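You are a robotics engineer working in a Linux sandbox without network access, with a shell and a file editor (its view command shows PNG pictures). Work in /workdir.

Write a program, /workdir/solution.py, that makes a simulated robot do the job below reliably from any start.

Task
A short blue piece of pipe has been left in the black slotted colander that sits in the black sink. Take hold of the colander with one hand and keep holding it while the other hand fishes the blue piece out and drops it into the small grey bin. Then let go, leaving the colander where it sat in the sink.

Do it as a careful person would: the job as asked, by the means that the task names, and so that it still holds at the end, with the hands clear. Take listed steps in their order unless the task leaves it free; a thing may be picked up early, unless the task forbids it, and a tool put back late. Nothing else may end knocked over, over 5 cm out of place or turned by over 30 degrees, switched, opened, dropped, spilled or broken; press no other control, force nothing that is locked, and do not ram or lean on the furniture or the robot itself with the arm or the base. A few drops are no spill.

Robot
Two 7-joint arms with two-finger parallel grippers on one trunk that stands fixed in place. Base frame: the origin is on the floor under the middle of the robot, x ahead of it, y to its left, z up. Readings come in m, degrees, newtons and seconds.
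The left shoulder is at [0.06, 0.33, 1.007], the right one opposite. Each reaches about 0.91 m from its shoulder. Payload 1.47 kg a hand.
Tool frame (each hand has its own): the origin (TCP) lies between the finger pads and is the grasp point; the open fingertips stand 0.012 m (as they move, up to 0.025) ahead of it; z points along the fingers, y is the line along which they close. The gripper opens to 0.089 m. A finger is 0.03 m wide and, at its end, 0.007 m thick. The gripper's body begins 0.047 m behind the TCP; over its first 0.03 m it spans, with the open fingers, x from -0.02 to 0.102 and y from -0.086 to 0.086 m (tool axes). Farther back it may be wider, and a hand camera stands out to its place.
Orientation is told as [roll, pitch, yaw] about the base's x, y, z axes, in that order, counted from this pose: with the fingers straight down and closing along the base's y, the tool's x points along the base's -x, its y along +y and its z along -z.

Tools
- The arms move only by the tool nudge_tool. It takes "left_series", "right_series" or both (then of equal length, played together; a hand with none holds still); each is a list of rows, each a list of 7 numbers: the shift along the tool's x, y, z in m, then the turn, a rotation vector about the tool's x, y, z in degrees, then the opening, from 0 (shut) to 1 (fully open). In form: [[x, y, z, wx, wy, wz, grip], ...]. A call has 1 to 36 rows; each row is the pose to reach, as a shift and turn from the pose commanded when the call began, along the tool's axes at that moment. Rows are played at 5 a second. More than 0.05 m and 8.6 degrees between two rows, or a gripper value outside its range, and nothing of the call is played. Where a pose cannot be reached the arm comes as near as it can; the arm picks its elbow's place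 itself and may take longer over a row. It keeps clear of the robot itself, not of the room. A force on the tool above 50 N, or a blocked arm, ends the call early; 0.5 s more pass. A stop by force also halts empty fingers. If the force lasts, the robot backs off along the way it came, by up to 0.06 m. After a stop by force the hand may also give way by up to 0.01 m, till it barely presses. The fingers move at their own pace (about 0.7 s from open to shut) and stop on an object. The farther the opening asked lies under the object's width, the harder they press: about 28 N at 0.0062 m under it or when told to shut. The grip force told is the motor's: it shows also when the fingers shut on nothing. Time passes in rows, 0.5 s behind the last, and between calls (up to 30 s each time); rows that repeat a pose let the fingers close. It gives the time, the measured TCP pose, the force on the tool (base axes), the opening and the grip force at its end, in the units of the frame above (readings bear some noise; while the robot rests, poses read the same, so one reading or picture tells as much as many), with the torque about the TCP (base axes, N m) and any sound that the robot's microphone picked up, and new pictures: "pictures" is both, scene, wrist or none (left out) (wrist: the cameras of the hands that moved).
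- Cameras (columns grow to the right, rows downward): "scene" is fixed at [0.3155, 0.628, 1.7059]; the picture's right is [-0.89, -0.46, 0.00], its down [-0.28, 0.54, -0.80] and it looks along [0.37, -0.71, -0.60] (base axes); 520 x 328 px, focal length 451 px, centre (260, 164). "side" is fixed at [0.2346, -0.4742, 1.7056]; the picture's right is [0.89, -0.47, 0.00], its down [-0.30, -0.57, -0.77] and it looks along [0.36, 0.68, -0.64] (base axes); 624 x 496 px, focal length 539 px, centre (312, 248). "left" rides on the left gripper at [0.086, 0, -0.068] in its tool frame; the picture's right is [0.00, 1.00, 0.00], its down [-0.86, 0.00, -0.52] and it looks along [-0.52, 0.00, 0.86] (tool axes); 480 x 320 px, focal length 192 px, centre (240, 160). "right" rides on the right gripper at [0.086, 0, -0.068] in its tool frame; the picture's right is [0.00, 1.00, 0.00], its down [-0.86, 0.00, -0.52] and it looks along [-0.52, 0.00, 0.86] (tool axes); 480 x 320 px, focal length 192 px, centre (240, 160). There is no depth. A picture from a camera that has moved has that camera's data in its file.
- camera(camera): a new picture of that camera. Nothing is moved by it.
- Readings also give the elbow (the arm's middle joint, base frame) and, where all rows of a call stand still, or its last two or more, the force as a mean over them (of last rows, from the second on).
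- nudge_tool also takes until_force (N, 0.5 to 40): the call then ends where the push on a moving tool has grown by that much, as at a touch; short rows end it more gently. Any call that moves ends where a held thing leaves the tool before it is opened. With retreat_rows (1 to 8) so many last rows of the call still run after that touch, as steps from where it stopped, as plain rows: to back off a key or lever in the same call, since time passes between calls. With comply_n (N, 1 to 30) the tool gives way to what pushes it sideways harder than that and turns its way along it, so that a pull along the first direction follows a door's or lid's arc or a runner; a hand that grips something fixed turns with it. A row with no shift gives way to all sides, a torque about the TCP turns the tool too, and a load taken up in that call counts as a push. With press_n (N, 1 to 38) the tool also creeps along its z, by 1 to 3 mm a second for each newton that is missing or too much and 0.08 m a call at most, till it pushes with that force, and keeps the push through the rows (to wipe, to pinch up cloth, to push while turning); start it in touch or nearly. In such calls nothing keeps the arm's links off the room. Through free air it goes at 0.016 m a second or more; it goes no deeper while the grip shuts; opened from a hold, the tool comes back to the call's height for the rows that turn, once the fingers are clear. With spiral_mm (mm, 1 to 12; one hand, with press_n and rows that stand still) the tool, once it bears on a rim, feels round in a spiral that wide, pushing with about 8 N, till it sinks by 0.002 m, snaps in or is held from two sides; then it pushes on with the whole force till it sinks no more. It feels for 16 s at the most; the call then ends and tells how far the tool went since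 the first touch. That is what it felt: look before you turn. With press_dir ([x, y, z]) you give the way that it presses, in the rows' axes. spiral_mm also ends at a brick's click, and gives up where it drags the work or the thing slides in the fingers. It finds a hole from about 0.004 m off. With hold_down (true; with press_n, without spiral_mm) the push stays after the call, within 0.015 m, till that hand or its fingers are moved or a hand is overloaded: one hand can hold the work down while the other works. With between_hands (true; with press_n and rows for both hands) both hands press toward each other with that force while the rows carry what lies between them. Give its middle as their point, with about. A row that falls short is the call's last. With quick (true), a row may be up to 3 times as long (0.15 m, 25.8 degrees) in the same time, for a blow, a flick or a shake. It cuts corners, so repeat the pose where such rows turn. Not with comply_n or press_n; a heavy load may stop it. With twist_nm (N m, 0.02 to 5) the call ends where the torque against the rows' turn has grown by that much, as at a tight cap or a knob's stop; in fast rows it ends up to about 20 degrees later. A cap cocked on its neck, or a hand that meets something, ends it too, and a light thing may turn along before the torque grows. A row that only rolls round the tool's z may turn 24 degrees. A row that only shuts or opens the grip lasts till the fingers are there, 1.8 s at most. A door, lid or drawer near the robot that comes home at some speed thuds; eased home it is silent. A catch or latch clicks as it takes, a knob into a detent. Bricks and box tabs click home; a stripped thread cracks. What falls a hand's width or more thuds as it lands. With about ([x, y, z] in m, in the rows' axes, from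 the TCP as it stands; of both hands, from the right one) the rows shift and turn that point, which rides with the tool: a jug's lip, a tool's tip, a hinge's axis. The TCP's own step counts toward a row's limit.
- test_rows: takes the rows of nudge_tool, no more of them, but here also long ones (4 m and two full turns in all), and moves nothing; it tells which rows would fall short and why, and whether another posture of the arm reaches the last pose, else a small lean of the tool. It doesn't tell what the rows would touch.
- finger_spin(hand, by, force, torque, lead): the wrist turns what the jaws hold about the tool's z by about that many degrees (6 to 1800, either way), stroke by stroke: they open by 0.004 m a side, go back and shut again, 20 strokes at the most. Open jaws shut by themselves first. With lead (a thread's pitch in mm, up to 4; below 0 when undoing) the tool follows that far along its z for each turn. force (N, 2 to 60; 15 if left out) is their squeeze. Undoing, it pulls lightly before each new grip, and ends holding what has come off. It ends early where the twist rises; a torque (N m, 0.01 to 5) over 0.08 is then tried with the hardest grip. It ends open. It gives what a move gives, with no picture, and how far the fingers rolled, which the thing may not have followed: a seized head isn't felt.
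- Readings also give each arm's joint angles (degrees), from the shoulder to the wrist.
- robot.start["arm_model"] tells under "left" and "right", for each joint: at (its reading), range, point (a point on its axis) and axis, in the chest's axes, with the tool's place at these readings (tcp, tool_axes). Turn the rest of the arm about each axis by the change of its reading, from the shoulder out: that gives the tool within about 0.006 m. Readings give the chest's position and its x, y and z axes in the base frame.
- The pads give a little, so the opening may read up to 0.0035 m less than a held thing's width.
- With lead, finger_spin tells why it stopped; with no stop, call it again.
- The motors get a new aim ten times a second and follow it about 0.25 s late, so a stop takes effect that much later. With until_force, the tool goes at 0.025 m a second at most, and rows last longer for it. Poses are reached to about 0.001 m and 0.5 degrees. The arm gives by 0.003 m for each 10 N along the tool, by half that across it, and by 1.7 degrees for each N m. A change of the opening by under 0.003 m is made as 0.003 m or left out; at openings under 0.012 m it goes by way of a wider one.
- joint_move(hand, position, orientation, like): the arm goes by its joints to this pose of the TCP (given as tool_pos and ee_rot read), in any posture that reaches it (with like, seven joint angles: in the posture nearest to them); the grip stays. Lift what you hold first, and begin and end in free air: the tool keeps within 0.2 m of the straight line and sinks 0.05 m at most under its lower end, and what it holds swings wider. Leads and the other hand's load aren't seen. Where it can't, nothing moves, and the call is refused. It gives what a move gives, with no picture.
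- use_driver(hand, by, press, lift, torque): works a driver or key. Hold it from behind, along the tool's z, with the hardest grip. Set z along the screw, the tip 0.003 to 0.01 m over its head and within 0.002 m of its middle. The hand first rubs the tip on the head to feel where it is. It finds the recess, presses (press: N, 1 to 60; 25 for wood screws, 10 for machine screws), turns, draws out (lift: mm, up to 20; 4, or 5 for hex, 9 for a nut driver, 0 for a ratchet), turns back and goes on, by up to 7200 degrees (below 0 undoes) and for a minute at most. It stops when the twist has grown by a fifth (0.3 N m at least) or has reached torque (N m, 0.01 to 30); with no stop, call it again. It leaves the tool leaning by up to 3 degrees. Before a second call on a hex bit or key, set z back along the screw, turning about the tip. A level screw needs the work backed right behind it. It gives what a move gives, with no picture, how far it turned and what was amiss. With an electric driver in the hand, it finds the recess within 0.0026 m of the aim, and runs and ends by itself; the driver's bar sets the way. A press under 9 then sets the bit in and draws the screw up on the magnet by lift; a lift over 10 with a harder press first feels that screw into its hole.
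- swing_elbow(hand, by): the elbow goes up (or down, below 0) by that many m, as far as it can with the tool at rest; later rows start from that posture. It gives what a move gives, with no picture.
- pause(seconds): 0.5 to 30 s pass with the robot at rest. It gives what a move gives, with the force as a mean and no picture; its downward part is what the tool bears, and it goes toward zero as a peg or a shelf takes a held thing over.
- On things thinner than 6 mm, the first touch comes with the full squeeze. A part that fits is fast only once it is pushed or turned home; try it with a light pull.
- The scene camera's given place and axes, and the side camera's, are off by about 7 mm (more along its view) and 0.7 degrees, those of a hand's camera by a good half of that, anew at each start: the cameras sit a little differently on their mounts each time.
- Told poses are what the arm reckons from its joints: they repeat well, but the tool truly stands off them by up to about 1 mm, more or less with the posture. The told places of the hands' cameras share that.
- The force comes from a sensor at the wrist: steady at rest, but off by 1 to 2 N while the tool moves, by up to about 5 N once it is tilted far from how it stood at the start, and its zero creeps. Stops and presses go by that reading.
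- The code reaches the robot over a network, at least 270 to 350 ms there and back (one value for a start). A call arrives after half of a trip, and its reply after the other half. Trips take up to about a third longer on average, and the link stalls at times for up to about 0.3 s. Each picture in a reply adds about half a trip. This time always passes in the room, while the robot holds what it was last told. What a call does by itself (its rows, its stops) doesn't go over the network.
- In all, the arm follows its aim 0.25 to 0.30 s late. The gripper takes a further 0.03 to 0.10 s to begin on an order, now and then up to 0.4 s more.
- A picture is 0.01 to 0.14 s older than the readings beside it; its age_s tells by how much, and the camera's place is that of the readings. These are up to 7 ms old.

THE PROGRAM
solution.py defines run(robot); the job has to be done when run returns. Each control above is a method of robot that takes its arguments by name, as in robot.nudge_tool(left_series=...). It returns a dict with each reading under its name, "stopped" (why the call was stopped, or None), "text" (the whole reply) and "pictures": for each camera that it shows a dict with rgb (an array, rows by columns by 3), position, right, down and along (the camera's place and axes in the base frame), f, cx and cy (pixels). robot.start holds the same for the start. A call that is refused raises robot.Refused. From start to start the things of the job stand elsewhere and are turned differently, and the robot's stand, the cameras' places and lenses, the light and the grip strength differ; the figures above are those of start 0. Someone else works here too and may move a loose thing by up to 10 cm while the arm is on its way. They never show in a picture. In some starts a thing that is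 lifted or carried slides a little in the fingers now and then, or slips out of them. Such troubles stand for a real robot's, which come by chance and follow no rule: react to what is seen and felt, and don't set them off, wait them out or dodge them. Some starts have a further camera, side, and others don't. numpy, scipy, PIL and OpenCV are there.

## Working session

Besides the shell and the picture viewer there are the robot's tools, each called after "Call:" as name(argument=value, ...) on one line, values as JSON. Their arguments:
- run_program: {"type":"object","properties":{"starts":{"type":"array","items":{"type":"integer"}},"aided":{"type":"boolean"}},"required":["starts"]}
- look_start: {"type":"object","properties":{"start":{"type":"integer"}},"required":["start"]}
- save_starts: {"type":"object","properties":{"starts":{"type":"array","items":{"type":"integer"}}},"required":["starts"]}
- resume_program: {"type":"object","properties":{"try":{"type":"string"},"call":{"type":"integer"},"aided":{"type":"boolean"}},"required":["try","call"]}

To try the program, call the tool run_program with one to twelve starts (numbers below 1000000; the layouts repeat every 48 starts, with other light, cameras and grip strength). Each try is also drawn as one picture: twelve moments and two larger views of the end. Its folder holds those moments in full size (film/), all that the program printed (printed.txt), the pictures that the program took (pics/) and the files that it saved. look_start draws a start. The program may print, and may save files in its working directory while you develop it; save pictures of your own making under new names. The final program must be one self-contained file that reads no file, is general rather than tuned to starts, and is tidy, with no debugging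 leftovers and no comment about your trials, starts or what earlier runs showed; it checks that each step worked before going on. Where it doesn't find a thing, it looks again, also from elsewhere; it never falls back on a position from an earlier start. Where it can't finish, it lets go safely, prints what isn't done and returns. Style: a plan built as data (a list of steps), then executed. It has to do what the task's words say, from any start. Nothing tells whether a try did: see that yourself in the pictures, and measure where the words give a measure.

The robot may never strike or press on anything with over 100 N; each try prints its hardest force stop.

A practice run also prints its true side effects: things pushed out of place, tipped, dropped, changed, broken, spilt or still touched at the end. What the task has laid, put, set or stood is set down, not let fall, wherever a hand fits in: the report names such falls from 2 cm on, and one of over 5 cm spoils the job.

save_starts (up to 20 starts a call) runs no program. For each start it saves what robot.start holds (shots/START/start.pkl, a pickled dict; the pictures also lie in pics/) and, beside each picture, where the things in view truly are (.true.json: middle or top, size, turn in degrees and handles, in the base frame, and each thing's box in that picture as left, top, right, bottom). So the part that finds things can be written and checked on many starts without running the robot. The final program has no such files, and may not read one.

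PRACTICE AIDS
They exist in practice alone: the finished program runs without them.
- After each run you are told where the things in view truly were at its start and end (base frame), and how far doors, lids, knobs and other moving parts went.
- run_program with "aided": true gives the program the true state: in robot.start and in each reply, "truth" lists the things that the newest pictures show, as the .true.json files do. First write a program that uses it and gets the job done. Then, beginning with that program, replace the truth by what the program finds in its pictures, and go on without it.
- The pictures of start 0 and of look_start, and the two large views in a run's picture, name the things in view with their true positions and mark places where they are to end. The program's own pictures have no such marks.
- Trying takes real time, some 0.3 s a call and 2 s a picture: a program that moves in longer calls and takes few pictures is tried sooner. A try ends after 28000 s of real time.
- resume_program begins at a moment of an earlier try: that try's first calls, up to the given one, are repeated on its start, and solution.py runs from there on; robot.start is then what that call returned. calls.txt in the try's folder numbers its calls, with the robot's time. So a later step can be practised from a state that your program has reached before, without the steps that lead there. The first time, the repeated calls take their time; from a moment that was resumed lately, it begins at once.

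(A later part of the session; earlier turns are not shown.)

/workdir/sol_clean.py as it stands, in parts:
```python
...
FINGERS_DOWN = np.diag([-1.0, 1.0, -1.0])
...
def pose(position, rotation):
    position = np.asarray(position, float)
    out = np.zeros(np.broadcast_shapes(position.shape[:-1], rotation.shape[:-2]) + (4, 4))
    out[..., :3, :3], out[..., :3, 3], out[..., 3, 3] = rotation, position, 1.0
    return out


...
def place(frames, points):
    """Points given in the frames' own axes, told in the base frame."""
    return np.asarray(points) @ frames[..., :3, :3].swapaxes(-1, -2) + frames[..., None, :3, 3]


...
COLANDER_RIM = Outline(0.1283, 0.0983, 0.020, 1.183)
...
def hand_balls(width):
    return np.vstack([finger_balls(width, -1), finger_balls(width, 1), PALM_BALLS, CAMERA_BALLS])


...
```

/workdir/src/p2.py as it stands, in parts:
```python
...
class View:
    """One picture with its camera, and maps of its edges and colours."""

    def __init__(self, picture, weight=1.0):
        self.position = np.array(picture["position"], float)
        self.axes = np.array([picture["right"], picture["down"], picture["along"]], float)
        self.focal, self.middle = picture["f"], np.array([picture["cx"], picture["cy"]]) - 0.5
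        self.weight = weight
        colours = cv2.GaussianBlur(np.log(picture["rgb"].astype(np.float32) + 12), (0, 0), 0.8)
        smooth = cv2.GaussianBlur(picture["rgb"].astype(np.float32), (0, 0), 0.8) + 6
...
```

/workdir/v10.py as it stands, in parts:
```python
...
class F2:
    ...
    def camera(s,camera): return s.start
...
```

Call:
run_program(starts=[5052,5053,5054,5055,5056,5057,5058,5059,5060,5061,5062,5063], aided=false)

```text
start 5052: the program ran to its end; ended at 98 s after 44 calls; force stops 0; side effects: none; picture: runs/030_start5052/film.png
truly, at the start (base frame, m): sink colander middle [0.67, -0.21, 1.122], turned 90.0 degrees; pipe offcut middle [0.7, -0.21, 1.076], turned 90.0 degrees; parts bin middle [0.413, -0.247, 0.925], turned 91.0 degrees
truly, at the end (base frame, m): sink colander middle [0.671, -0.21, 1.122], turned 90.0 degrees; pipe offcut middle [0.413, -0.25, 0.915], turned 91.0 degrees; parts bin middle [0.413, -0.247, 0.925], turned 91.0 degrees; flanged sink middle [0.69, -0.15, 1.097], turned 90.0 degrees; foam packing block middle [0.815, -0.09, 1.111]; sink bowl middle [0.69, -0.145, 0.977], turned 90.0 degrees
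Done: the pipe is in the bin and the colander is where it sat.

start 5053: the program ran to its end; ended at 96 s after 44 calls; force stops 0; side effects: none; picture: runs/030_start5053/film.png
truly, at the start (base frame, m): sink colander middle [0.67, -0.21, 1.122], turned 90.0 degrees; pipe offcut middle [0.7, -0.21, 1.076], turned 90.0 degrees; parts bin middle [0.419, -0.002, 0.925], turned 65.0 degrees
truly, at the end (base frame, m): sink colander middle [0.667, -0.207, 1.122], turned 92.0 degrees; pipe offcut middle [0.417, -0.002, 0.915], turned 94.0 degrees; parts bin middle [0.419, -0.002, 0.925], turned 65.0 degrees; flanged sink middle [0.69, -0.15, 1.097], turned 90.0 degrees; foam packing block middle [0.815, -0.09, 1.111]; sink bowl middle [0.69, -0.145, 0.977], turned 90.0 degrees; drain kit carton middle [0.75, 0.134, 0.957], turned 90.0 degrees
Done: the pipe is in the bin and the colander is where it sat.

start 5054: the program ran to its end; ended at 100 s after 44 calls; force stops 0; side effects: none; picture: runs/030_start5054/film.png
truly, at the start (base frame, m): sink colander middle [0.62, -0.21, 1.122], turned 90.0 degrees; pipe offcut middle [0.65, -0.21, 1.076], turned 90.0 degrees; parts bin middle [0.354, -0.167, 0.925], turned 177.0 degrees; flanged sink middle [0.64, -0.15, 1.097], turned 90.0 degrees
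truly, at the end (base frame, m): sink colander middle [0.618, -0.211, 1.122], turned 90.0 degrees; pipe offcut middle [0.351, -0.168, 0.915], turned 91.0 degrees; parts bin middle [0.354, -0.167, 0.925], turned 177.0 degrees; flanged sink middle [0.64, -0.15, 1.097], turned 90.0 degrees; foam packing block middle [0.765, -0.09, 1.111]; sink bowl middle [0.64, -0.145, 0.977], turned 90.0 degrees
Done: the pipe is in the bin and the colander is where it sat.

start 5055: the program ran to its end; ended at 107 s after 51 calls; force stops 0; side effects: none; picture: runs/030_start5055/film.png
truly, at the start (base frame, m): sink colander middle [0.62, -0.26, 1.122], turned 90.0 degrees; pipe offcut middle [0.65, -0.26, 1.076], turned 90.0 degrees; parts bin middle [0.385, -0.035, 0.925], turned 8.0 degrees; flanged sink middle [0.64, -0.2, 1.097], turned 90.0 degrees
truly, at the end (base frame, m): sink colander middle [0.621, -0.259, 1.122], turned 90.0 degrees; pipe offcut middle [0.388, -0.043, 0.915], turned -179.0 degrees; parts bin middle [0.385, -0.035, 0.925], turned 8.0 degrees; flanged sink middle [0.64, -0.2, 1.097], turned 90.0 degrees; foam packing block middle [0.765, -0.14, 1.111]; sink bowl middle [0.64, -0.195, 0.977], turned 90.0 degrees; drain kit carton middle [0.7, 0.084, 0.957], turned 90.0 degrees
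Could not grip the pipe: it is not seen where it was before.
Done: the pipe is in the bin and the colander is where it sat.

start 5056: the program ran to its end; ended at 119 s after 62 calls; force stops 0; side effects: none; picture: runs/030_start5056/film.png
truly, at the start (base frame, m): sink colander middle [0.693, 0.113, 1.122], turned 135.0 degrees; pipe offcut middle [0.714, 0.134, 1.076], turned 135.0 degrees; parts bin middle [0.501, -0.029, 0.925], turned 16.0 degrees
truly, at the end (base frame, m): sink colander middle [0.692, 0.111, 1.122], turned 136.0 degrees; pipe offcut middle [0.492, -0.033, 0.927], turned 9.0 degrees; parts bin middle [0.501, -0.029, 0.925], turned 15.0 degrees; flanged sink middle [0.665, 0.17, 1.097], turned 135.0 degrees; sink bowl middle [0.661, 0.173, 0.977], turned 135.0 degrees; foam packing block middle [0.711, 0.3, 1.111]
Could not grip the pipe: it is not seen where it was before.
Could not confirm that the pipe is in the bin: the pipe is not to be seen in the bin.
Could not confirm that the pipe is in the bin: the pipe is not to be seen in the bin.
Not done: confirm that the pipe is in the bin; confirm that the colander is in its place.

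start 5057: the program ran to its end; ended at 89 s after 43 calls; force stops 0; side effects: none; picture: runs/030_start5057/film.png
truly, at the start (base frame, m): sink colander middle [0.62, -0.26, 1.122], turned 90.0 degrees; pipe offcut middle [0.65, -0.26, 1.076], turned 90.0 degrees; parts bin middle [0.385, -0.214, 0.925], turned 63.0 degrees; flanged sink middle [0.64, -0.2, 1.097], turned 90.0 degrees
truly, at the end (base frame, m): sink colander middle [0.621, -0.259, 1.122], turned 90.0 degrees; pipe offcut middle [0.39, -0.194, 0.915], turned -115.0 degrees; parts bin middle [0.385, -0.214, 0.925], turned 63.0 degrees; flanged sink middle [0.64, -0.2, 1.097], turned 90.0 degrees; foam packing block middle [0.765, -0.14, 1.111]; sink bowl middle [0.64, -0.195, 0.977], turned 90.0 degrees
Done: the pipe is in the bin and the colander is where it sat.

start 5058: the program ran to its end; ended at 93 s after 43 calls; force stops 0; side effects: none; picture: runs/030_start5058/film.png
truly, at the start (base frame, m): sink colander middle [0.62, -0.26, 1.122], turned 90.0 degrees; pipe offcut middle [0.65, -0.26, 1.076], turned 90.0 degrees; parts bin middle [0.384, -0.153, 0.925], turned 40.0 degrees; flanged sink middle [0.64, -0.2, 1.097], turned 90.0 degrees
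truly, at the end (base frame, m): sink colander middle [0.619, -0.261, 1.122], turned 89.0 degrees; pipe offcut middle [0.379, -0.154, 0.915], turned 117.0 degrees; parts bin middle [0.384, -0.153, 0.925], turned 40.0 degrees; flanged sink middle [0.64, -0.2, 1.097], turned 90.0 degrees; foam packing block middle [0.765, -0.14, 1.111]; sink bowl middle [0.64, -0.195, 0.977], turned 90.0 degrees; drain kit carton middle [0.7, 0.084, 0.957], turned 90.0 degrees
Done: the pipe is in the bin and the colander is where it sat.

start 5059: the program ran to its end; ended at 103 s after 45 calls; force stops 0; side effects: none; picture: runs/030_start5059/film.png
truly, at the start (base frame, m): sink colander middle [0.62, -0.26, 1.122], turned 90.0 degrees; pipe offcut middle [0.65, -0.26, 1.076], turned 90.0 degrees; parts bin middle [0.378, -0.19, 0.925], turned -128.0 degrees; flanged sink middle [0.64, -0.2, 1.097], turned 90.0 degrees
truly, at the end (base frame, m): sink colander middle [0.621, -0.26, 1.122], turned 90.0 degrees; pipe offcut middle [0.376, -0.187, 0.915], turned 121.0 degrees; parts bin middle [0.378, -0.19, 0.925], turned -128.0 degrees; flanged sink middle [0.64, -0.2, 1.097], turned 90.0 degrees; foam packing block middle [0.765, -0.14, 1.111]; sink bowl middle [0.64, -0.195, 0.977], turned 90.0 degrees
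Done: the pipe is in the bin and the colander is where it sat.

start 5060: the program ran to its end; ended at 106 s after 46 calls; force stops 0; side effects: none; picture: runs/030_start5060/film.png
truly, at the start (base frame, m): sink colander middle [0.67, -0.26, 1.122], turned 90.0 degrees; pipe offcut middle [0.7, -0.26, 1.076], turned 90.0 degrees; parts bin middle [0.421, 0.025, 0.925], turned -102.0 degrees; flanged sink middle [0.69, -0.2, 1.097], turned 90.0 degrees
truly, at the end (base frame, m): sink colander middle [0.67, -0.261, 1.122], turned 90.0 degrees; pipe offcut middle [0.415, 0.033, 0.915], turned 76.0 degrees; parts bin middle [0.421, 0.025, 0.925], turned -102.0 degrees; flanged sink middle [0.69, -0.2, 1.097], turned 90.0 degrees; foam packing block middle [0.815, -0.14, 1.111]; sink bowl middle [0.69, -0.195, 0.977], turned 90.0 degrees; drain kit carton middle [0.75, 0.084, 0.957], turned 90.0 degrees
Done: the pipe is in the bin and the colander is where it sat.

start 5061: the program ran to its end; ended at 101 s after 44 calls; force stops 0; side effects: none; picture: runs/030_start5061/film.png
truly, at the start (base frame, m): sink colander middle [0.62, -0.26, 1.122], turned 90.0 degrees; pipe offcut middle [0.65, -0.26, 1.076], turned 90.0 degrees; parts bin middle [0.378, 0.087, 0.925], turned -60.0 degrees; flanged sink middle [0.64, -0.2, 1.097], turned 90.0 degrees
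truly, at the end (base frame, m): sink colander middle [0.617, -0.26, 1.122], turned 90.0 degrees; pipe offcut middle [0.386, 0.088, 0.915], turned -148.0 degrees; parts bin middle [0.378, 0.087, 0.925], turned -60.0 degrees; flanged sink middle [0.64, -0.2, 1.097], turned 90.0 degrees; foam packing block middle [0.765, -0.14, 1.111]; sink bowl middle [0.64, -0.195, 0.977], turned 90.0 degrees; drain kit carton middle [0.7, 0.084, 0.957], turned 90.0 degrees
Done: the pipe is in the bin and the colander is where it sat.

start 5062: the program ran to its end; ended at 116 s after 51 calls; force stops 0; side effects: none; picture: runs/030_start5062/film.png
truly, at the start (base frame, m): sink colander middle [0.62, -0.31, 1.122], turned 90.0 degrees; pipe offcut middle [0.65, -0.31, 1.076], turned 90.0 degrees; parts bin middle [0.369, -0.045, 0.925], turned -158.0 degrees
truly, at the end (base frame, m): sink colander middle [0.62, -0.311, 1.122], turned 90.0 degrees; pipe offcut middle [0.359, -0.047, 0.915], turned 15.0 degrees; parts bin middle [0.369, -0.045, 0.925], turned -158.0 degrees; flanged sink middle [0.64, -0.25, 1.097], turned 90.0 degrees; foam packing block middle [0.765, -0.19, 1.111]; sink bowl middle [0.64, -0.245, 0.977], turned 90.0 degrees; drain kit carton middle [0.7, 0.034, 0.957], turned 90.0 degrees
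Could not grip the pipe: it is not seen where it was before.
Done: the pipe is in the bin and the colander is where it sat.

start 5063: the program ran to its end; ended at 93 s after 49 calls; force stops 0; side effects: none; picture: runs/030_start5063/film.png
truly, at the start (base frame, m): sink colander middle [0.693, 0.113, 1.122], turned 135.0 degrees; pipe offcut middle [0.714, 0.134, 1.076], turned 135.0 degrees; parts bin middle [0.421, 0.033, 0.925], turned -93.0 degrees; flanged sink middle [0.665, 0.17, 1.097], turned 135.0 degrees
truly, at the end (base frame, m): sink colander middle [0.637, 0.147, 1.122], turned 136.0 degrees; pipe offcut middle [0.412, 0.042, 0.915], turned -117.0 degrees; parts bin middle [0.421, 0.033, 0.925], turned -93.0 degrees; flanged sink middle [0.665, 0.17, 1.097], turned 135.0 degrees; foam packing block middle [0.711, 0.3, 1.111]; sink bowl middle [0.661, 0.173, 0.977], turned 135.0 degrees; drain kit carton middle [0.506, 0.413, 0.957], turned 135.0 degrees
Could not confirm that the colander is in its place: it is not seen where it sat.
Could not confirm that the colander is in its place: it is not seen where it sat.
Not done: confirm that the colander is in its place.
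```

View /workdir/runs/030_start5063/film.png

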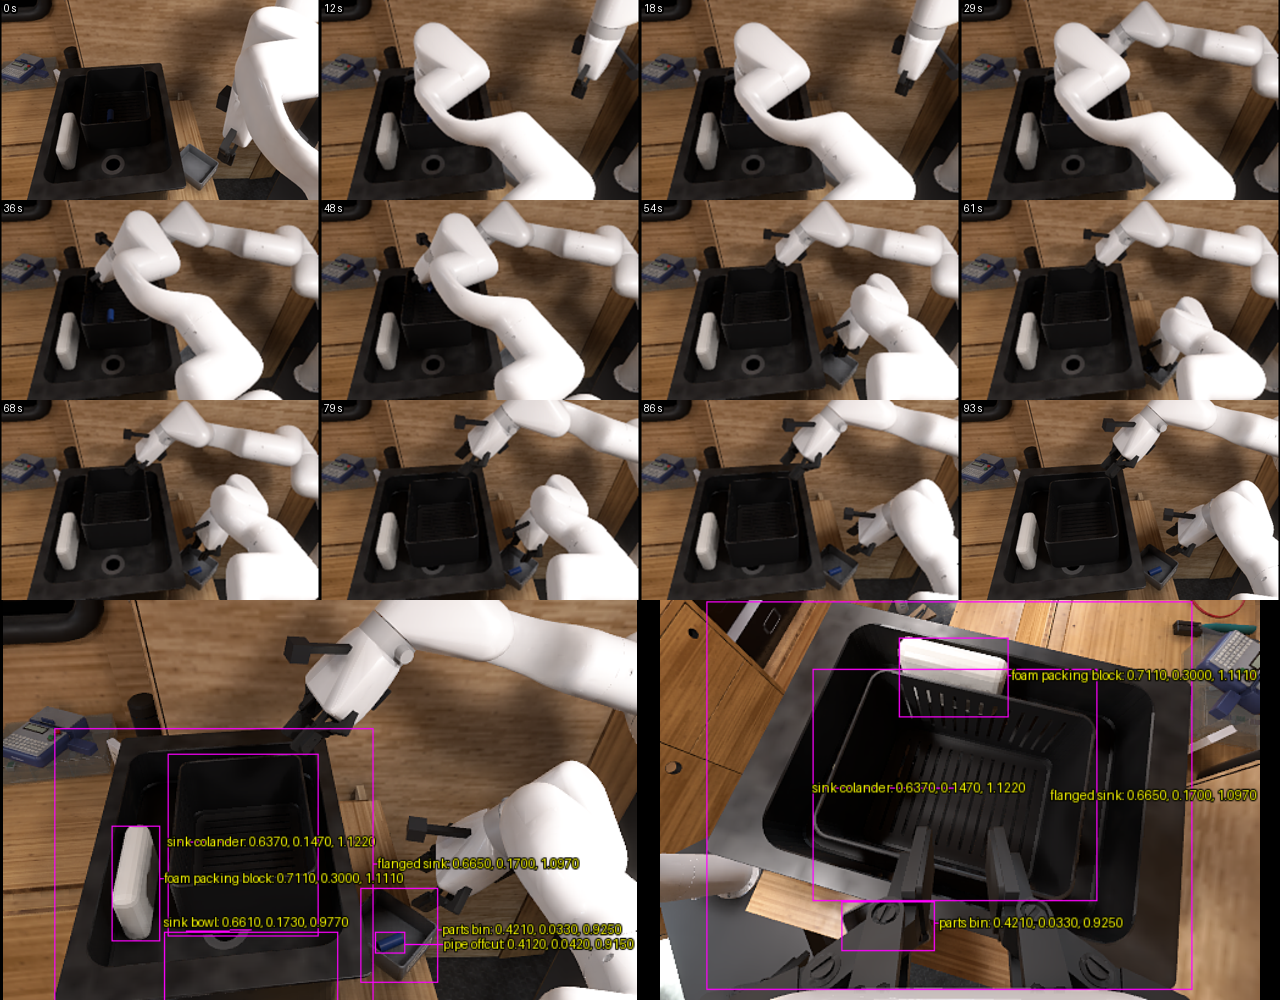

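View /workdir/runs/030_start5056/film.png

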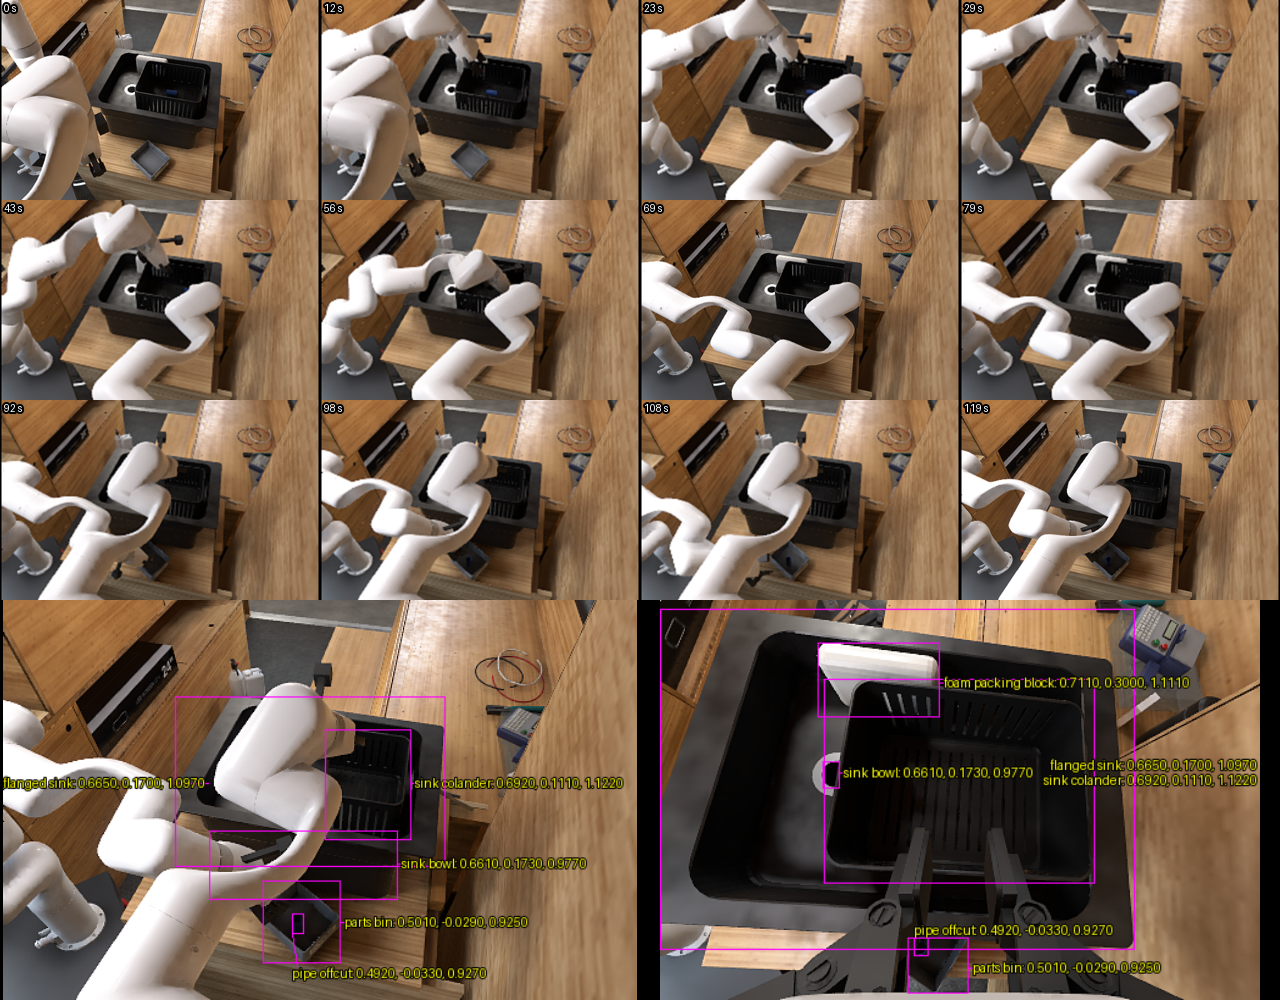

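```bash
cd /workdir && for d in runs/030_start5063 runs/030_start5056 runs/029_start5045 runs/029_start5042 runs/029_start5044; do echo == $d; tr '\n' ';' < $d/calls.txt | sed 's/ s nudge_tool/n/g; s/ s camera/c/g'; echo; ls $d/pics | grep png | tr '\n' ' '; echo; done
```

```text
== runs/030_start5063
1 1.2c;2 1.8c;3 2.3c;4 2.8c;5 6.7n;6 12.2n;7 12.5c;8 13.8c;9 17.5n;10 23.1n;11 23.4c;12 23.9c;13 25.9n;14 29.1n;15 30.8n;16 33.5n;17 35.7n;18 36.1c;19 39.2n;20 39.5c;21 43.0n;22 44.4n;23 48.0n;24 54.1n;25 54.4c;26 54.9c;27 55.4c;28 60.5n;29 60.8c;30 62.6n;31 65.1n;32 65.5c;33 67.7n;34 71.1n;35 73.8n;36 76.1n;37 76.4c;38 79.0n;39 81.7n;40 82.2c;41 82.7c;42 83.4c;43 86.1n;44 86.4c;45 88.7n;46 89.1c;47 89.5c;48 90.4c;49 92.5n;
000_left.png 000_right.png 000_scene.png 000_side.png 001_left.png 002_right.png 003_scene.png 004_side.png 008_left.png 009_left.png 014_left.png 015_right.png 023_left.png 025_left.png 033_left.png 034_scene.png 035_side.png 038_left.png 041_left.png 048_right.png 052_left.png 053_left.png 054_right.png 057_right.png 059_left.png 060_left.png 061_right.png 
== runs/030_start5056
1 1.3c;2 1.8c;3 2.4c;4 2.9c;5 6.8n;6 12.3n;7 12.6c;8 13.8c;9 17.4n;10 22.9n;11 23.2c;12 23.8c;13 25.7n;14 29.0n;15 30.7n;16 33.2n;17 35.4n;18 35.8c;19 39.0n;20 39.3c;21 42.6n;22 42.9c;23 46.4n;24 46.7c;25 49.9n;26 50.2c;27 53.9n;28 55.6n;29 59.1n;30 63.8n;31 67.7n;32 68.1c;33 68.6c;34 69.2c;35 74.4n;36 74.7c;37 76.6n;38 79.1n;39 79.4c;40 81.4n;41 85.1n;42 87.3n;43 89.6n;44 90.0c;45 92.5n;46 98.5n;47 98.8c;48 99.4c;49 100.2c;50 100.9c;51 101.5c;52 102.0c;53 106.0n;54 106.4c;55 108.4n;56 110.5n;57 112.0n;58 112.4c;59 115.7n;60 116.0c;61 116.6c;62 118.7n;
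000_left.png 000_right.png 000_scene.png 000_side.png 001_left.png 002_right.png 003_scene.png 004_side.png 008_left.png 009_left.png 014_left.png 015_right.png 023_left.png 025_left.png 028_left.png 030_left.png 033_left.png 041_left.png 042_scene.png 043_side.png 046_left.png 049_left.png 056_right.png 061_left.png 062_left.png 063_left.png 064_right.png 065_scene.png 066_side.png 068_left.png 073_right.png 076_left.png 077_left.png 
== runs/029_start5045
1 1.1c;2 1.7c;3 2.2c;4 2.7c;5 7.2n;6 12.9n;7 13.2c;8 14.4c;9 18.6n;10 24.1n;11 29.6n;12 30.0c;13 30.5c;14 32.5n;15 36.0n;16 37.7n;17 40.2n;18 44.9n;19 45.3c;20 48.5n;21 48.8c;22 52.5n;23 54.0n;24 57.5n;25 62.6n;26 66.9n;27 67.2c;28 67.8c;29 68.3c;30 73.7n;31 74.1c;32 75.9n;33 78.4n;34 78.8c;35 79.6c;36 80.3c;37 80.8c;38 81.4c;39 84.4n;40 88.6n;41 92.6n;42 93.0c;43 94.8n;44 98.3n;45 100.3n;46 105.6n;47 106.0c;48 109.6n;49 109.9c;50 110.5c;51 111.3c;
000_left.png 000_right.png 000_scene.png 000_side.png 001_left.png 002_right.png 003_scene.png 004_side.png 008_right.png 009_right.png 016_left.png 017_right.png 025_right.png 027_right.png 036_right.png 037_scene.png 038_side.png 041_right.png 044_right.png 046_right.png 047_left.png 048_scene.png 049_side.png 054_right.png 061_left.png 064_right.png 065_right.png 066_left.png 
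== runs/029_start5042
1 1.2c;2 1.7c;3 2.2c;4 2.7c;5 6.4n;6 12.0n;7 12.3c;8 13.4c;9 17.6n;10 22.9n;11 28.1n;12 28.4c;13 28.9c;14 30.8n;15 34.0n;16 35.7n;17 38.7n;18 41.8n;19 42.1c;20 45.2n;21 45.5c;22 49.1n;23 50.8n;24 52.4n;25 55.9n;26 56.1c;27 60.5n;28 60.8c;29 64.0n;30 64.3c;31 68.0n;32 69.4n;33 72.8n;34 78.3n;35 82.2n;36 82.5c;37 83.0c;38 83.5c;39 88.6n;40 89.0c;41 90.9n;42 93.4n;43 93.7c;44 95.8n;45 99.2n;46 101.4n;47 106.4n;48 106.7c;49 109.6n;50 113.6n;51 117.7n;52 118.0c;53 118.5c;54 119.3c;
000_left.png 000_right.png 000_scene.png 000_side.png 001_left.png 002_right.png 003_scene.png 004_side.png 008_right.png 009_right.png 016_left.png 017_right.png 025_right.png 027_right.png 034_right.png 036_right.png 039_right.png 047_right.png 048_scene.png 049_side.png 052_right.png 055_right.png 063_left.png 068_right.png 069_right.png 070_left.png 
== runs/029_start5044
1 1.1c;2 1.7c;3 2.2c;4 2.8c;5 6.7n;6 10.6n;7 14.4n;8 14.9c;9 16.2c;10 19.8n;11 25.0n;12 30.3n;13 30.6c;14 31.1c;15 33.1n;16 36.6n;17 38.3n;18 41.2n;19 44.5n;20 44.9c;21 48.0n;22 48.4c;23 51.7n;24 52.1c;25 52.8c;26 53.3c;27 53.8c;28 56.7n;29 61.4n;30 61.7c;31 64.8n;32 68.0n;33 68.4c;34 71.8n;35 72.1c;36 75.6n;37 77.1n;38 80.6n;39 86.7n;40 87.0c;41 87.6c;42 88.1c;43 93.1n;44 93.5c;45 95.3n;46 97.8n;47 98.1c;48 100.1n;49 103.7n;50 106.0n;51 111.0n;52 111.5c;53 114.0n;54 116.6n;55 117.0c;56 117.6c;57 118.3c;
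000_left.png 000_right.png 000_scene.png 000_side.png 001_left.png 002_right.png 003_scene.png 004_side.png 009_right.png 010_right.png 017_left.png 018_right.png 026_right.png 028_right.png 031_right.png 032_left.png 033_scene.png 034_side.png 038_right.png 042_right.png 044_right.png 052_right.png 053_scene.png 054_side.png 057_right.png 060_right.png 068_left.png 071_right.png 073_right.png 074_left.png 
```

```bash
cd /workdir && cp solution.py solution_clean_029.py && ls runs/030_start5063/film && cat > solution.py <<'PY'
def run(robot):
    r = robot.start
    print({k: v for k, v in r.items() if k.startswith("right") or k in ("time", "stopped")})
    print(r.get("text", "")[-600:])
    r = robot.camera(camera="scene")
    print([(t["name"], t["centre"], t.get("yaw")) for t in r["truth"] if "colander" in t["name"]])
PY
```

```text
00_0s.png
01_12s.png
02_18s.png
03_29s.png
04_36s.png
05_48s.png
06_54s.png
07_61s.png
08_68s.png
09_79s.png
10_86s.png
11_93s.png
```

Call:
resume_program(try="030_start5063", call=34, aided=true)

```text
start 5063: the program ran to its end; ended at 72 s after 1 calls; force stops 0; side effects: none; picture: runs/031_start5063/film.png
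truly, at the start (base frame, m): sink colander middle [0.693, 0.113, 1.122], turned 135.0 degrees; pipe offcut middle [0.714, 0.134, 1.076], turned 135.0 degrees; parts bin middle [0.421, 0.033, 0.925], turned -93.0 degrees; flanged sink middle [0.665, 0.17, 1.097], turned 135.0 degrees
truly, at the end (base frame, m): sink colander middle [0.692, 0.112, 1.122], turned 136.0 degrees; pipe offcut middle [0.412, 0.042, 0.915], turned -117.0 degrees; parts bin middle [0.421, 0.033, 0.925], turned -93.0 degrees; flanged sink middle [0.665, 0.17, 1.097], turned 135.0 degrees; sink bowl middle [0.661, 0.173, 0.977], turned 135.0 degrees; foam packing block middle [0.711, 0.3, 1.111]; braided tap hose middle [0.919, 0.185, 0.984]; braided tap hose middle [0.925, 0.178, 0.974]; drain kit carton middle [0.506, 0.413, 0.957], turned 135.0 degrees
{'stopped': None, 'time': 71.1, 'right_tool_pos': [0.7279, -0.0351, 1.2337], 'right_ee_rot': [-0.2, 45.1, -134.5], 'right_ft_force': [0.5, -0.2, 0.0], 'right_wrist_torque': [0.02, 0.05, 0.06], 'right_gripper_width': 0.028, 'right_grasp_force': 0.1, 'right_joint angles': [22.2, 27.9, -5.7, 54.6, 26.0, 58.3, -33.4], 'right_elbow': [0.232, -0.2657, 1.241], "right joints allow a turn about the tool's z of": [210.0, -150.0]}
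_width: 0.042
left_grasp_force: 0.0
left_joint angles: [36.1, 3.0, 14.6, 104.6, -19.9, 80.8, 115.6]
left_elbow: [0.1059, 0.28, 1.297]
right_tool_pos: [0.7279, -0.0351, 1.2337]
right_ee_rot: [-0.2, 45.1, -134.5]
right_ft_force: [0.5, -0.2, 0.0]
right_wrist_torque: [0.02, 0.05, 0.06]
right_gripper_width: 0.028
right_grasp_force: 0.1
right_joint angles: [22.2, 27.9, -5.7, 54.6, 26.0, 58.3, -33.4]
right_elbow: [0.232, -0.2657, 1.241]
right joints allow a turn about the tool's z of: [210.0, -150.0]
chest position: [0.0, -0.0001, 1.007]
chest axes: [[1.0, 0.0, 0.0], [0.0, 1.0, 0.0], [0.0, 0.0, 1.0]]
[('sink colander', [0.692, 0.112, 1.122], 136.0)]
```

Call:
resume_program(try="030_start5063", call=35, aided=true)

```text
start 5063: the program ran to its end; ended at 74 s after 1 calls; force stops 0; side effects: none; picture: runs/032_start5063/film.png
truly, at the start (base frame, m): sink colander middle [0.693, 0.113, 1.122], turned 135.0 degrees; pipe offcut middle [0.714, 0.134, 1.076], turned 135.0 degrees; parts bin middle [0.421, 0.033, 0.925], turned -93.0 degrees; flanged sink middle [0.665, 0.17, 1.097], turned 135.0 degrees
truly, at the end (base frame, m): sink colander middle [0.637, 0.147, 1.122], turned 136.0 degrees; pipe offcut middle [0.412, 0.042, 0.915], turned -117.0 degrees; parts bin middle [0.421, 0.033, 0.925], turned -93.0 degrees; flanged sink middle [0.665, 0.17, 1.097], turned 135.0 degrees; sink bowl middle [0.661, 0.173, 0.977], turned 135.0 degrees; foam packing block middle [0.711, 0.3, 1.111]; braided tap hose middle [0.919, 0.185, 0.984]; braided tap hose middle [0.925, 0.178, 0.974]; drain kit carton middle [0.506, 0.413, 0.957], turned 135.0 degrees
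{'stopped': None, 'time': 73.8, 'right_tool_pos': [0.7281, -0.035, 1.2337], 'right_ee_rot': [-0.2, 45.1, -134.0], 'right_ft_force': [0.2, 0.0, -0.3], 'right_mean force': [0.12, 0.08, 0.0], 'right_wrist_torque': [0.01, -0.01, 0.02], 'right_gripper_width': 0.064, 'right_grasp_force': 0.0, 'right_joint angles': [21.9, 28.2, -5.5, 54.2, 26.3, 58.7, -33.9], 'right_elbow': [0.233, -0.2661, 1.2412], "right joints allow a turn about the tool's z of": [210.0, -150.0]}
t_joint angles: [36.1, 3.0, 14.6, 104.6, -19.9, 80.8, 115.6]
left_elbow: [0.106, 0.2799, 1.2969]
right_tool_pos: [0.7281, -0.035, 1.2337]
right_ee_rot: [-0.2, 45.1, -134.0]
right_ft_force: [0.2, 0.0, -0.3]
right_mean force: [0.12, 0.08, 0.0]
right_wrist_torque: [0.01, -0.01, 0.02]
right_gripper_width: 0.064
right_grasp_force: 0.0
right_joint angles: [21.9, 28.2, -5.5, 54.2, 26.3, 58.7, -33.9]
right_elbow: [0.233, -0.2661, 1.2412]
right joints allow a turn about the tool's z of: [210.0, -150.0]
chest position: [0.0, -0.0001, 1.007]
chest axes: [[1.0, 0.0, 0.0], [0.0, 1.0, 0.0], [0.0, 0.0, 1.0]]
[('sink colander', [0.637, 0.147, 1.122], 136.0)]
```

Call:
resume_program(try="030_start5063", call=36, aided=true)

```text
start 5063: the program ran to its end; ended at 77 s after 1 calls; force stops 0; side effects: none; picture: runs/033_start5063/film.png
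truly, at the start (base frame, m): sink colander middle [0.693, 0.113, 1.122], turned 135.0 degrees; pipe offcut middle [0.714, 0.134, 1.076], turned 135.0 degrees; parts bin middle [0.421, 0.033, 0.925], turned -93.0 degrees; flanged sink middle [0.665, 0.17, 1.097], turned 135.0 degrees
truly, at the end (base frame, m): sink colander middle [0.637, 0.147, 1.122], turned 136.0 degrees; pipe offcut middle [0.412, 0.042, 0.915], turned -117.0 degrees; parts bin middle [0.421, 0.033, 0.925], turned -93.0 degrees; flanged sink middle [0.665, 0.17, 1.097], turned 135.0 degrees; sink bowl middle [0.661, 0.173, 0.977], turned 135.0 degrees; foam packing block middle [0.711, 0.3, 1.111]; drain kit carton middle [0.506, 0.413, 0.957], turned 135.0 degrees
{'stopped': None, 'time': 76.1, 'right_tool_pos': [0.6165, 0.0558, 1.3058], 'right_ee_rot': [6.4, 43.8, -126.5], 'right_ft_force': [-0.2, -0.1, -0.3], 'right_wrist_torque': [0.02, -0.03, 0.0], 'right_gripper_width': 0.064, 'right_grasp_force': 0.1, 'right_joint angles': [36.0, 18.4, -5.5, 56.8, 12.1, 61.9, -21.0], 'right_elbow': [0.178, -0.2507, 1.269], "right joints allow a turn about the tool's z of": [200.0, -160.0]}
 0.042
left_grasp_force: 0.0
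left_joint angles: [36.1, 3.0, 14.6, 104.6, -19.9, 80.8, 115.6]
left_elbow: [0.1059, 0.28, 1.297]
right_tool_pos: [0.6165, 0.0558, 1.3058]
right_ee_rot: [6.4, 43.8, -126.5]
right_ft_force: [-0.2, -0.1, -0.3]
right_wrist_torque: [0.02, -0.03, 0.0]
right_gripper_width: 0.064
right_grasp_force: 0.1
right_joint angles: [36.0, 18.4, -5.5, 56.8, 12.1, 61.9, -21.0]
right_elbow: [0.178, -0.2507, 1.269]
right joints allow a turn about the tool's z of: [200.0, -160.0]
chest position: [0.0, -0.0002, 1.007]
chest axes: [[1.0, 0.0, 0.0], [0.0, 1.0, 0.0001], [0.0, -0.0001, 1.0]]
[('sink colander', [0.637, 0.147, 1.122], 136.0)]
```

```bash
cd /workdir && cat > solution.py <<'PY'
def run(robot):
    for _ in range(4):
        p = robot.pause(seconds=1.0)
        r = robot.camera(camera="scene")
        print(p["time"], p["right_tool_pos"], p["right_gripper_width"], [(t["centre"], t.get("yaw")) for t in r["truth"] if "colander" in t["name"]])
PY
```

```text
(no output)
```

Call:
resume_program(try="030_start5063", call=34, aided=true)

```text
start 5063: the program ran to its end; ended at 81 s after 8 calls; force stops 0; side effects: none; picture: runs/034_start5063/film.png
truly, at the start (base frame, m): sink colander middle [0.693, 0.113, 1.122], turned 135.0 degrees; pipe offcut middle [0.714, 0.134, 1.076], turned 135.0 degrees; parts bin middle [0.421, 0.033, 0.925], turned -93.0 degrees; flanged sink middle [0.665, 0.17, 1.097], turned 135.0 degrees
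truly, at the end (base frame, m): sink colander middle [0.692, 0.112, 1.122], turned 136.0 degrees; pipe offcut middle [0.412, 0.042, 0.915], turned -117.0 degrees; parts bin middle [0.421, 0.033, 0.925], turned -93.0 degrees; flanged sink middle [0.665, 0.17, 1.097], turned 135.0 degrees; sink bowl middle [0.661, 0.173, 0.977], turned 135.0 degrees; foam packing block middle [0.711, 0.3, 1.111]; braided tap hose middle [0.919, 0.185, 0.984]; braided tap hose middle [0.925, 0.178, 0.974]; drain kit carton middle [0.506, 0.413, 0.957], turned 135.0 degrees
72.9 [0.7279, -0.035, 1.2335] 0.028 [([0.692, 0.112, 1.122], 136.0)]
75.5 [0.7279, -0.035, 1.2335] 0.028 [([0.692, 0.112, 1.122], 136.0)]
77.9 [0.7279, -0.035, 1.2335] 0.028 [([0.692, 0.112, 1.122], 136.0)]
80.2 [0.7279, -0.035, 1.2335] 0.028 [([0.692, 0.112, 1.122], 136.0)]
```

```bash
cd /workdir && cp solution_clean_029.py solution.py && cat >> solution.py <<'PY'


def run(robot):
    for w in (0.034, 0.040, 0.046, 0.052, 0.058, 0.064):
        p = robot.nudge_tool(right_series=[[0, 0, 0, 0, 0, 0, w / 0.089]] * 2)
        r = robot.camera(camera="side")
        T = pose(p["right_tool_pos"], Rotation.from_euler("xyz", p["right_ee_rot"], degrees=True).as_matrix() @ FINGERS_DOWN)
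        b = hand_balls(p["right_gripper_width"])
        low = (place(T, b[:, :3])[:, 2] - b[:, 3]).min()
        print(p["time"], p["right_gripper_width"], p["right_ft_force"], p["right_grasp_force"], "hand over rim %.0f mm" % (1000 * (low - COLANDER_RIM.z)), p.get("sound"),
              [(t["centre"], t.get("yaw")) for t in r["truth"] if "colander" in t["name"]])
PY
```

```text
(no output)
```

Call:
resume_program(try="030_start5063", call=34, aided=true)

```text
start 5063: the program ran to its end; ended at 83 s after 12 calls; force stops 0; side effects: none; picture: runs/035_start5063/film.png
truly, at the start (base frame, m): sink colander middle [0.693, 0.113, 1.122], turned 135.0 degrees; pipe offcut middle [0.714, 0.134, 1.076], turned 135.0 degrees; parts bin middle [0.421, 0.033, 0.925], turned -93.0 degrees; flanged sink middle [0.665, 0.17, 1.097], turned 135.0 degrees
truly, at the end (base frame, m): sink colander middle [0.692, 0.112, 1.122], turned 136.0 degrees; pipe offcut middle [0.412, 0.042, 0.915], turned -117.0 degrees; parts bin middle [0.421, 0.033, 0.925], turned -93.0 degrees; flanged sink middle [0.665, 0.17, 1.097], turned 135.0 degrees; sink bowl middle [0.661, 0.173, 0.977], turned 135.0 degrees; foam packing block middle [0.711, 0.3, 1.111]; braided tap hose middle [0.919, 0.185, 0.984]; drain kit carton middle [0.506, 0.413, 0.957], turned 135.0 degrees
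72.8 0.034 [0.1, -0.1, -0.1] 0.0 hand over rim 24 mm None [([0.692, 0.112, 1.122], 136.0)]
74.8 0.04 [0.3, 0.1, 0.0] 0.1 hand over rim 25 mm None [([0.692, 0.112, 1.122], 136.0)]
76.5 0.046 [0.0, -0.1, -0.2] 0.1 hand over rim 25 mm None [([0.692, 0.112, 1.122], 136.0)]
78.5 0.052 [0.3, 0.1, -0.2] 0.1 hand over rim 26 mm None [([0.692, 0.112, 1.122], 136.0)]
80.5 0.058 [0.3, 0.3, -0.3] 0.1 hand over rim 26 mm None [([0.692, 0.112, 1.122], 136.0)]
82.4 0.064 [0.2, 0.0, -0.2] 0.1 hand over rim 27 mm None [([0.692, 0.112, 1.122], 136.0)]
```

```bash
cd /workdir && cp solution_clean_029.py solution.py && cat >> solution.py <<'PY'


def run(robot):
    st = {"r": robot.pause(seconds=0.5)}

    def go(shift, w, n=16):
        R = Rotation.from_euler("xyz", st["r"]["right_ee_rot"], degrees=True).as_matrix() @ FINGERS_DOWN
        rows = [[*(R.T @ np.array(shift) * (i + 1) / n), 0, 0, 0, w / 0.089] for i in range(n)]
        st["r"] = robot.nudge_tool(right_series=rows)
        print(st["r"]["right_tool_pos"], st["r"]["right_gripper_width"], st["r"]["right_ft_force"], st["r"]["stopped"])

    d = np.array([-0.055, 0.035, 0.0])
    if st["r"]["right_gripper_width"] < 0.01:
        go(0.004 * Z, 0, 3); go(d, 0); go(-0.004 * Z, 0, 3)
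    else:
        go(d, 0.028); go(-0.045 * Z, 0.028); go([0, 0, 0], 0, 2); go(0.004 * Z, 0, 3); go(-d, 0); go(-0.004 * Z, 0, 3)
    go([0, 0, 0], 0.028, 2); go(0.06 * Z, 0.028)
    robot.camera(camera="scene")
PY
```

```text
(no output)
```

Call:
resume_program(try="030_start5063", call=32, aided=true)

```text
start 5063: the program ran to its end; ended at 80 s after 7 calls; force stops 0; side effects: none; picture: runs/036_start5063/film.png
truly, at the start (base frame, m): sink colander middle [0.693, 0.113, 1.122], turned 135.0 degrees; pipe offcut middle [0.714, 0.134, 1.076], turned 135.0 degrees; parts bin middle [0.421, 0.033, 0.925], turned -93.0 degrees; flanged sink middle [0.665, 0.17, 1.097], turned 135.0 degrees
truly, at the end (base frame, m): sink colander middle [0.693, 0.112, 1.122], turned 135.0 degrees; pipe offcut middle [0.412, 0.042, 0.915], turned -117.0 degrees; parts bin middle [0.421, 0.033, 0.925], turned -93.0 degrees; flanged sink middle [0.665, 0.17, 1.097], turned 135.0 degrees; sink bowl middle [0.661, 0.173, 0.977], turned 135.0 degrees; foam packing block middle [0.711, 0.3, 1.111]; braided tap hose middle [0.919, 0.185, 0.984]; braided tap hose middle [0.925, 0.178, 0.974]
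[0.7436, -0.0186, 1.1917] 0.004 [0.0, -0.1, -2.5] None
[0.6887, 0.0169, 1.1926] 0.004 [0.1, 0.2, -2.9] None
[0.6887, 0.0161, 1.1897] 0.004 [0.4, 0.0, -2.0] None
[0.6889, 0.0163, 1.1886] 0.028 [0.0, 0.2, 0.1] None
[0.6887, 0.0165, 1.2487] 0.028 [0.1, -0.4, -0.1] None
```

Call:
resume_program(try="030_start5063", call=35, aided=true)

```text
start 5063: the program ran to its end; ended at 98 s after 10 calls; force stops 0; side effects: none; picture: runs/037_start5063/film.png
truly, at the start (base frame, m): sink colander middle [0.693, 0.113, 1.122], turned 135.0 degrees; pipe offcut middle [0.714, 0.134, 1.076], turned 135.0 degrees; parts bin middle [0.421, 0.033, 0.925], turned -93.0 degrees; flanged sink middle [0.665, 0.17, 1.097], turned 135.0 degrees
truly, at the end (base frame, m): sink colander middle [0.691, 0.111, 1.122], turned 136.0 degrees; pipe offcut middle [0.412, 0.042, 0.915], turned -117.0 degrees; parts bin middle [0.421, 0.033, 0.925], turned -93.0 degrees; flanged sink middle [0.665, 0.17, 1.097], turned 135.0 degrees; sink bowl middle [0.661, 0.173, 0.977], turned 135.0 degrees; foam packing block middle [0.711, 0.3, 1.111]; braided tap hose middle [0.919, 0.185, 0.984]; braided tap hose middle [0.925, 0.178, 0.974]; drain kit carton middle [0.506, 0.413, 0.957], turned 135.0 degrees
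[0.6731, 0.0007, 1.2339] 0.028 [0.0, -0.1, -0.1] None
[0.6728, 0.0009, 1.1883] 0.028 [0.0, 0.1, 0.0] None
[0.673, -0.0001, 1.1885] 0.004 [-0.3, -0.1, 0.3] None
[0.6729, 0.0012, 1.1916] 0.004 [-0.5, 0.5, -2.3] None
[0.7274, -0.0348, 1.1912] 0.004 [-0.5, 0.2, -2.3] None
[0.7283, -0.0352, 1.1889] 0.004 [0.6, -0.3, -1.5] None
[0.7275, -0.0347, 1.1882] 0.028 [-0.2, 0.0, -0.4] None
[0.7276, -0.0348, 1.2483] 0.028 [0.3, 0.1, -0.2] None
```

```bash
cd /workdir && tr '\n' ';' < runs/027_start2039/calls.txt | sed 's/ s nudge_tool/n/g; s/ s camera/c/g'
```

```text
1 1.3c;2 1.9c;3 2.4c;4 3.0c;5 6.7n;6 12.2n;7 12.6c;8 13.8c;9 17.0n;10 22.6n;11 22.9c;12 23.5c;13 25.4n;14 28.9n;15 30.5n;16 33.0n;17 34.9n;18 35.2c;19 38.4n;20 38.8c;21 42.4n;22 44.1n;23 47.6n;24 54.1n;25 54.5c;26 55.1c;27 55.7c;28 60.9n;29 61.2c;30 63.2n;31 65.7n;32 66.1c;33 68.1n;34 71.5n;35 73.8n;36 76.2n;37 76.6c;38 79.1n;39 83.2n;40 83.6c;41 84.2c;42 85.0c;
```

Call:
resume_program(try="027_start2039", call=32, aided=true)

```text
start 2039: the program ran to its end; ended at 81 s after 7 calls; force stops 0; side effects: sink colander was pushed out of place; picture: runs/038_start2039/film.png
truly, at the start (base frame, m): sink colander middle [0.693, 0.113, 1.122], turned 135.0 degrees; pipe offcut middle [0.714, 0.134, 1.076], turned 135.0 degrees; parts bin middle [0.421, 0.033, 0.925], turned -93.0 degrees; flanged sink middle [0.665, 0.17, 1.097], turned 135.0 degrees
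truly, at the end (base frame, m): sink colander middle [0.639, 0.145, 1.122], turned 136.0 degrees; pipe offcut middle [0.424, 0.04, 0.915], turned 106.0 degrees; parts bin middle [0.421, 0.033, 0.925], turned -93.0 degrees; flanged sink middle [0.665, 0.17, 1.097], turned 135.0 degrees; sink bowl middle [0.661, 0.173, 0.977], turned 135.0 degrees; foam packing block middle [0.711, 0.3, 1.111]; braided tap hose middle [0.919, 0.185, 0.984]; braided tap hose middle [0.925, 0.178, 0.974]
[0.7448, -0.0215, 1.1907] 0.004 [1.2, -0.6, 0.3] None
[0.6895, 0.0132, 1.1921] 0.004 [1.5, -0.8, 0.6] None
[0.6894, 0.013, 1.1883] 0.004 [1.3, -1.1, 1.5] None
[0.6896, 0.0131, 1.1881] 0.0279 [1.2, -0.8, 2.6] None
[0.6893, 0.0126, 1.2483] 0.0279 [1.3, -0.8, 2.5] None
```

```bash
cd /workdir && cp solution_clean_029.py solution.py && cat > sheet.py <<'PY'
from PIL import Image, ImageDraw
import numpy as np, sys
def sheet(items,out,cols=3):
    ims=[]
    for d,n in items:
        im=Image.open(f'runs/{d}/pics/{n}.png').convert('RGB')
        a=(np.asarray(im)/255.)**0.7*255
        im=Image.fromarray(a.astype('uint8')).resize((480,320))
        ImageDraw.Draw(im).text((4,4),d+' '+n,fill=(255,255,0))
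        ims.append(im)
    rows=(len(ims)+cols-1)//cols
    S=Image.new('RGB',(480*cols,320*rows))
    for i,im in enumerate(ims): S.paste(im,(480*(i%cols),320*(i//cols)))
    S.save(out)
PY
python - <<'PY'
from sheet import sheet
a='030_start5056';b='029_start5045';c='029_start5042';d='029_start5044'
sheet([(a,'046_left'),(a,'049_left'),(a,'061_left'),(b,'041_right'),(b,'044_right'),(b,'054_right'),(c,'027_right'),(c,'034_right'),(c,'039_right'),(d,'028_right'),(d,'031_right'),(d,'038_right')],'chk_029.png')
PY
```

```text
(no output)
```

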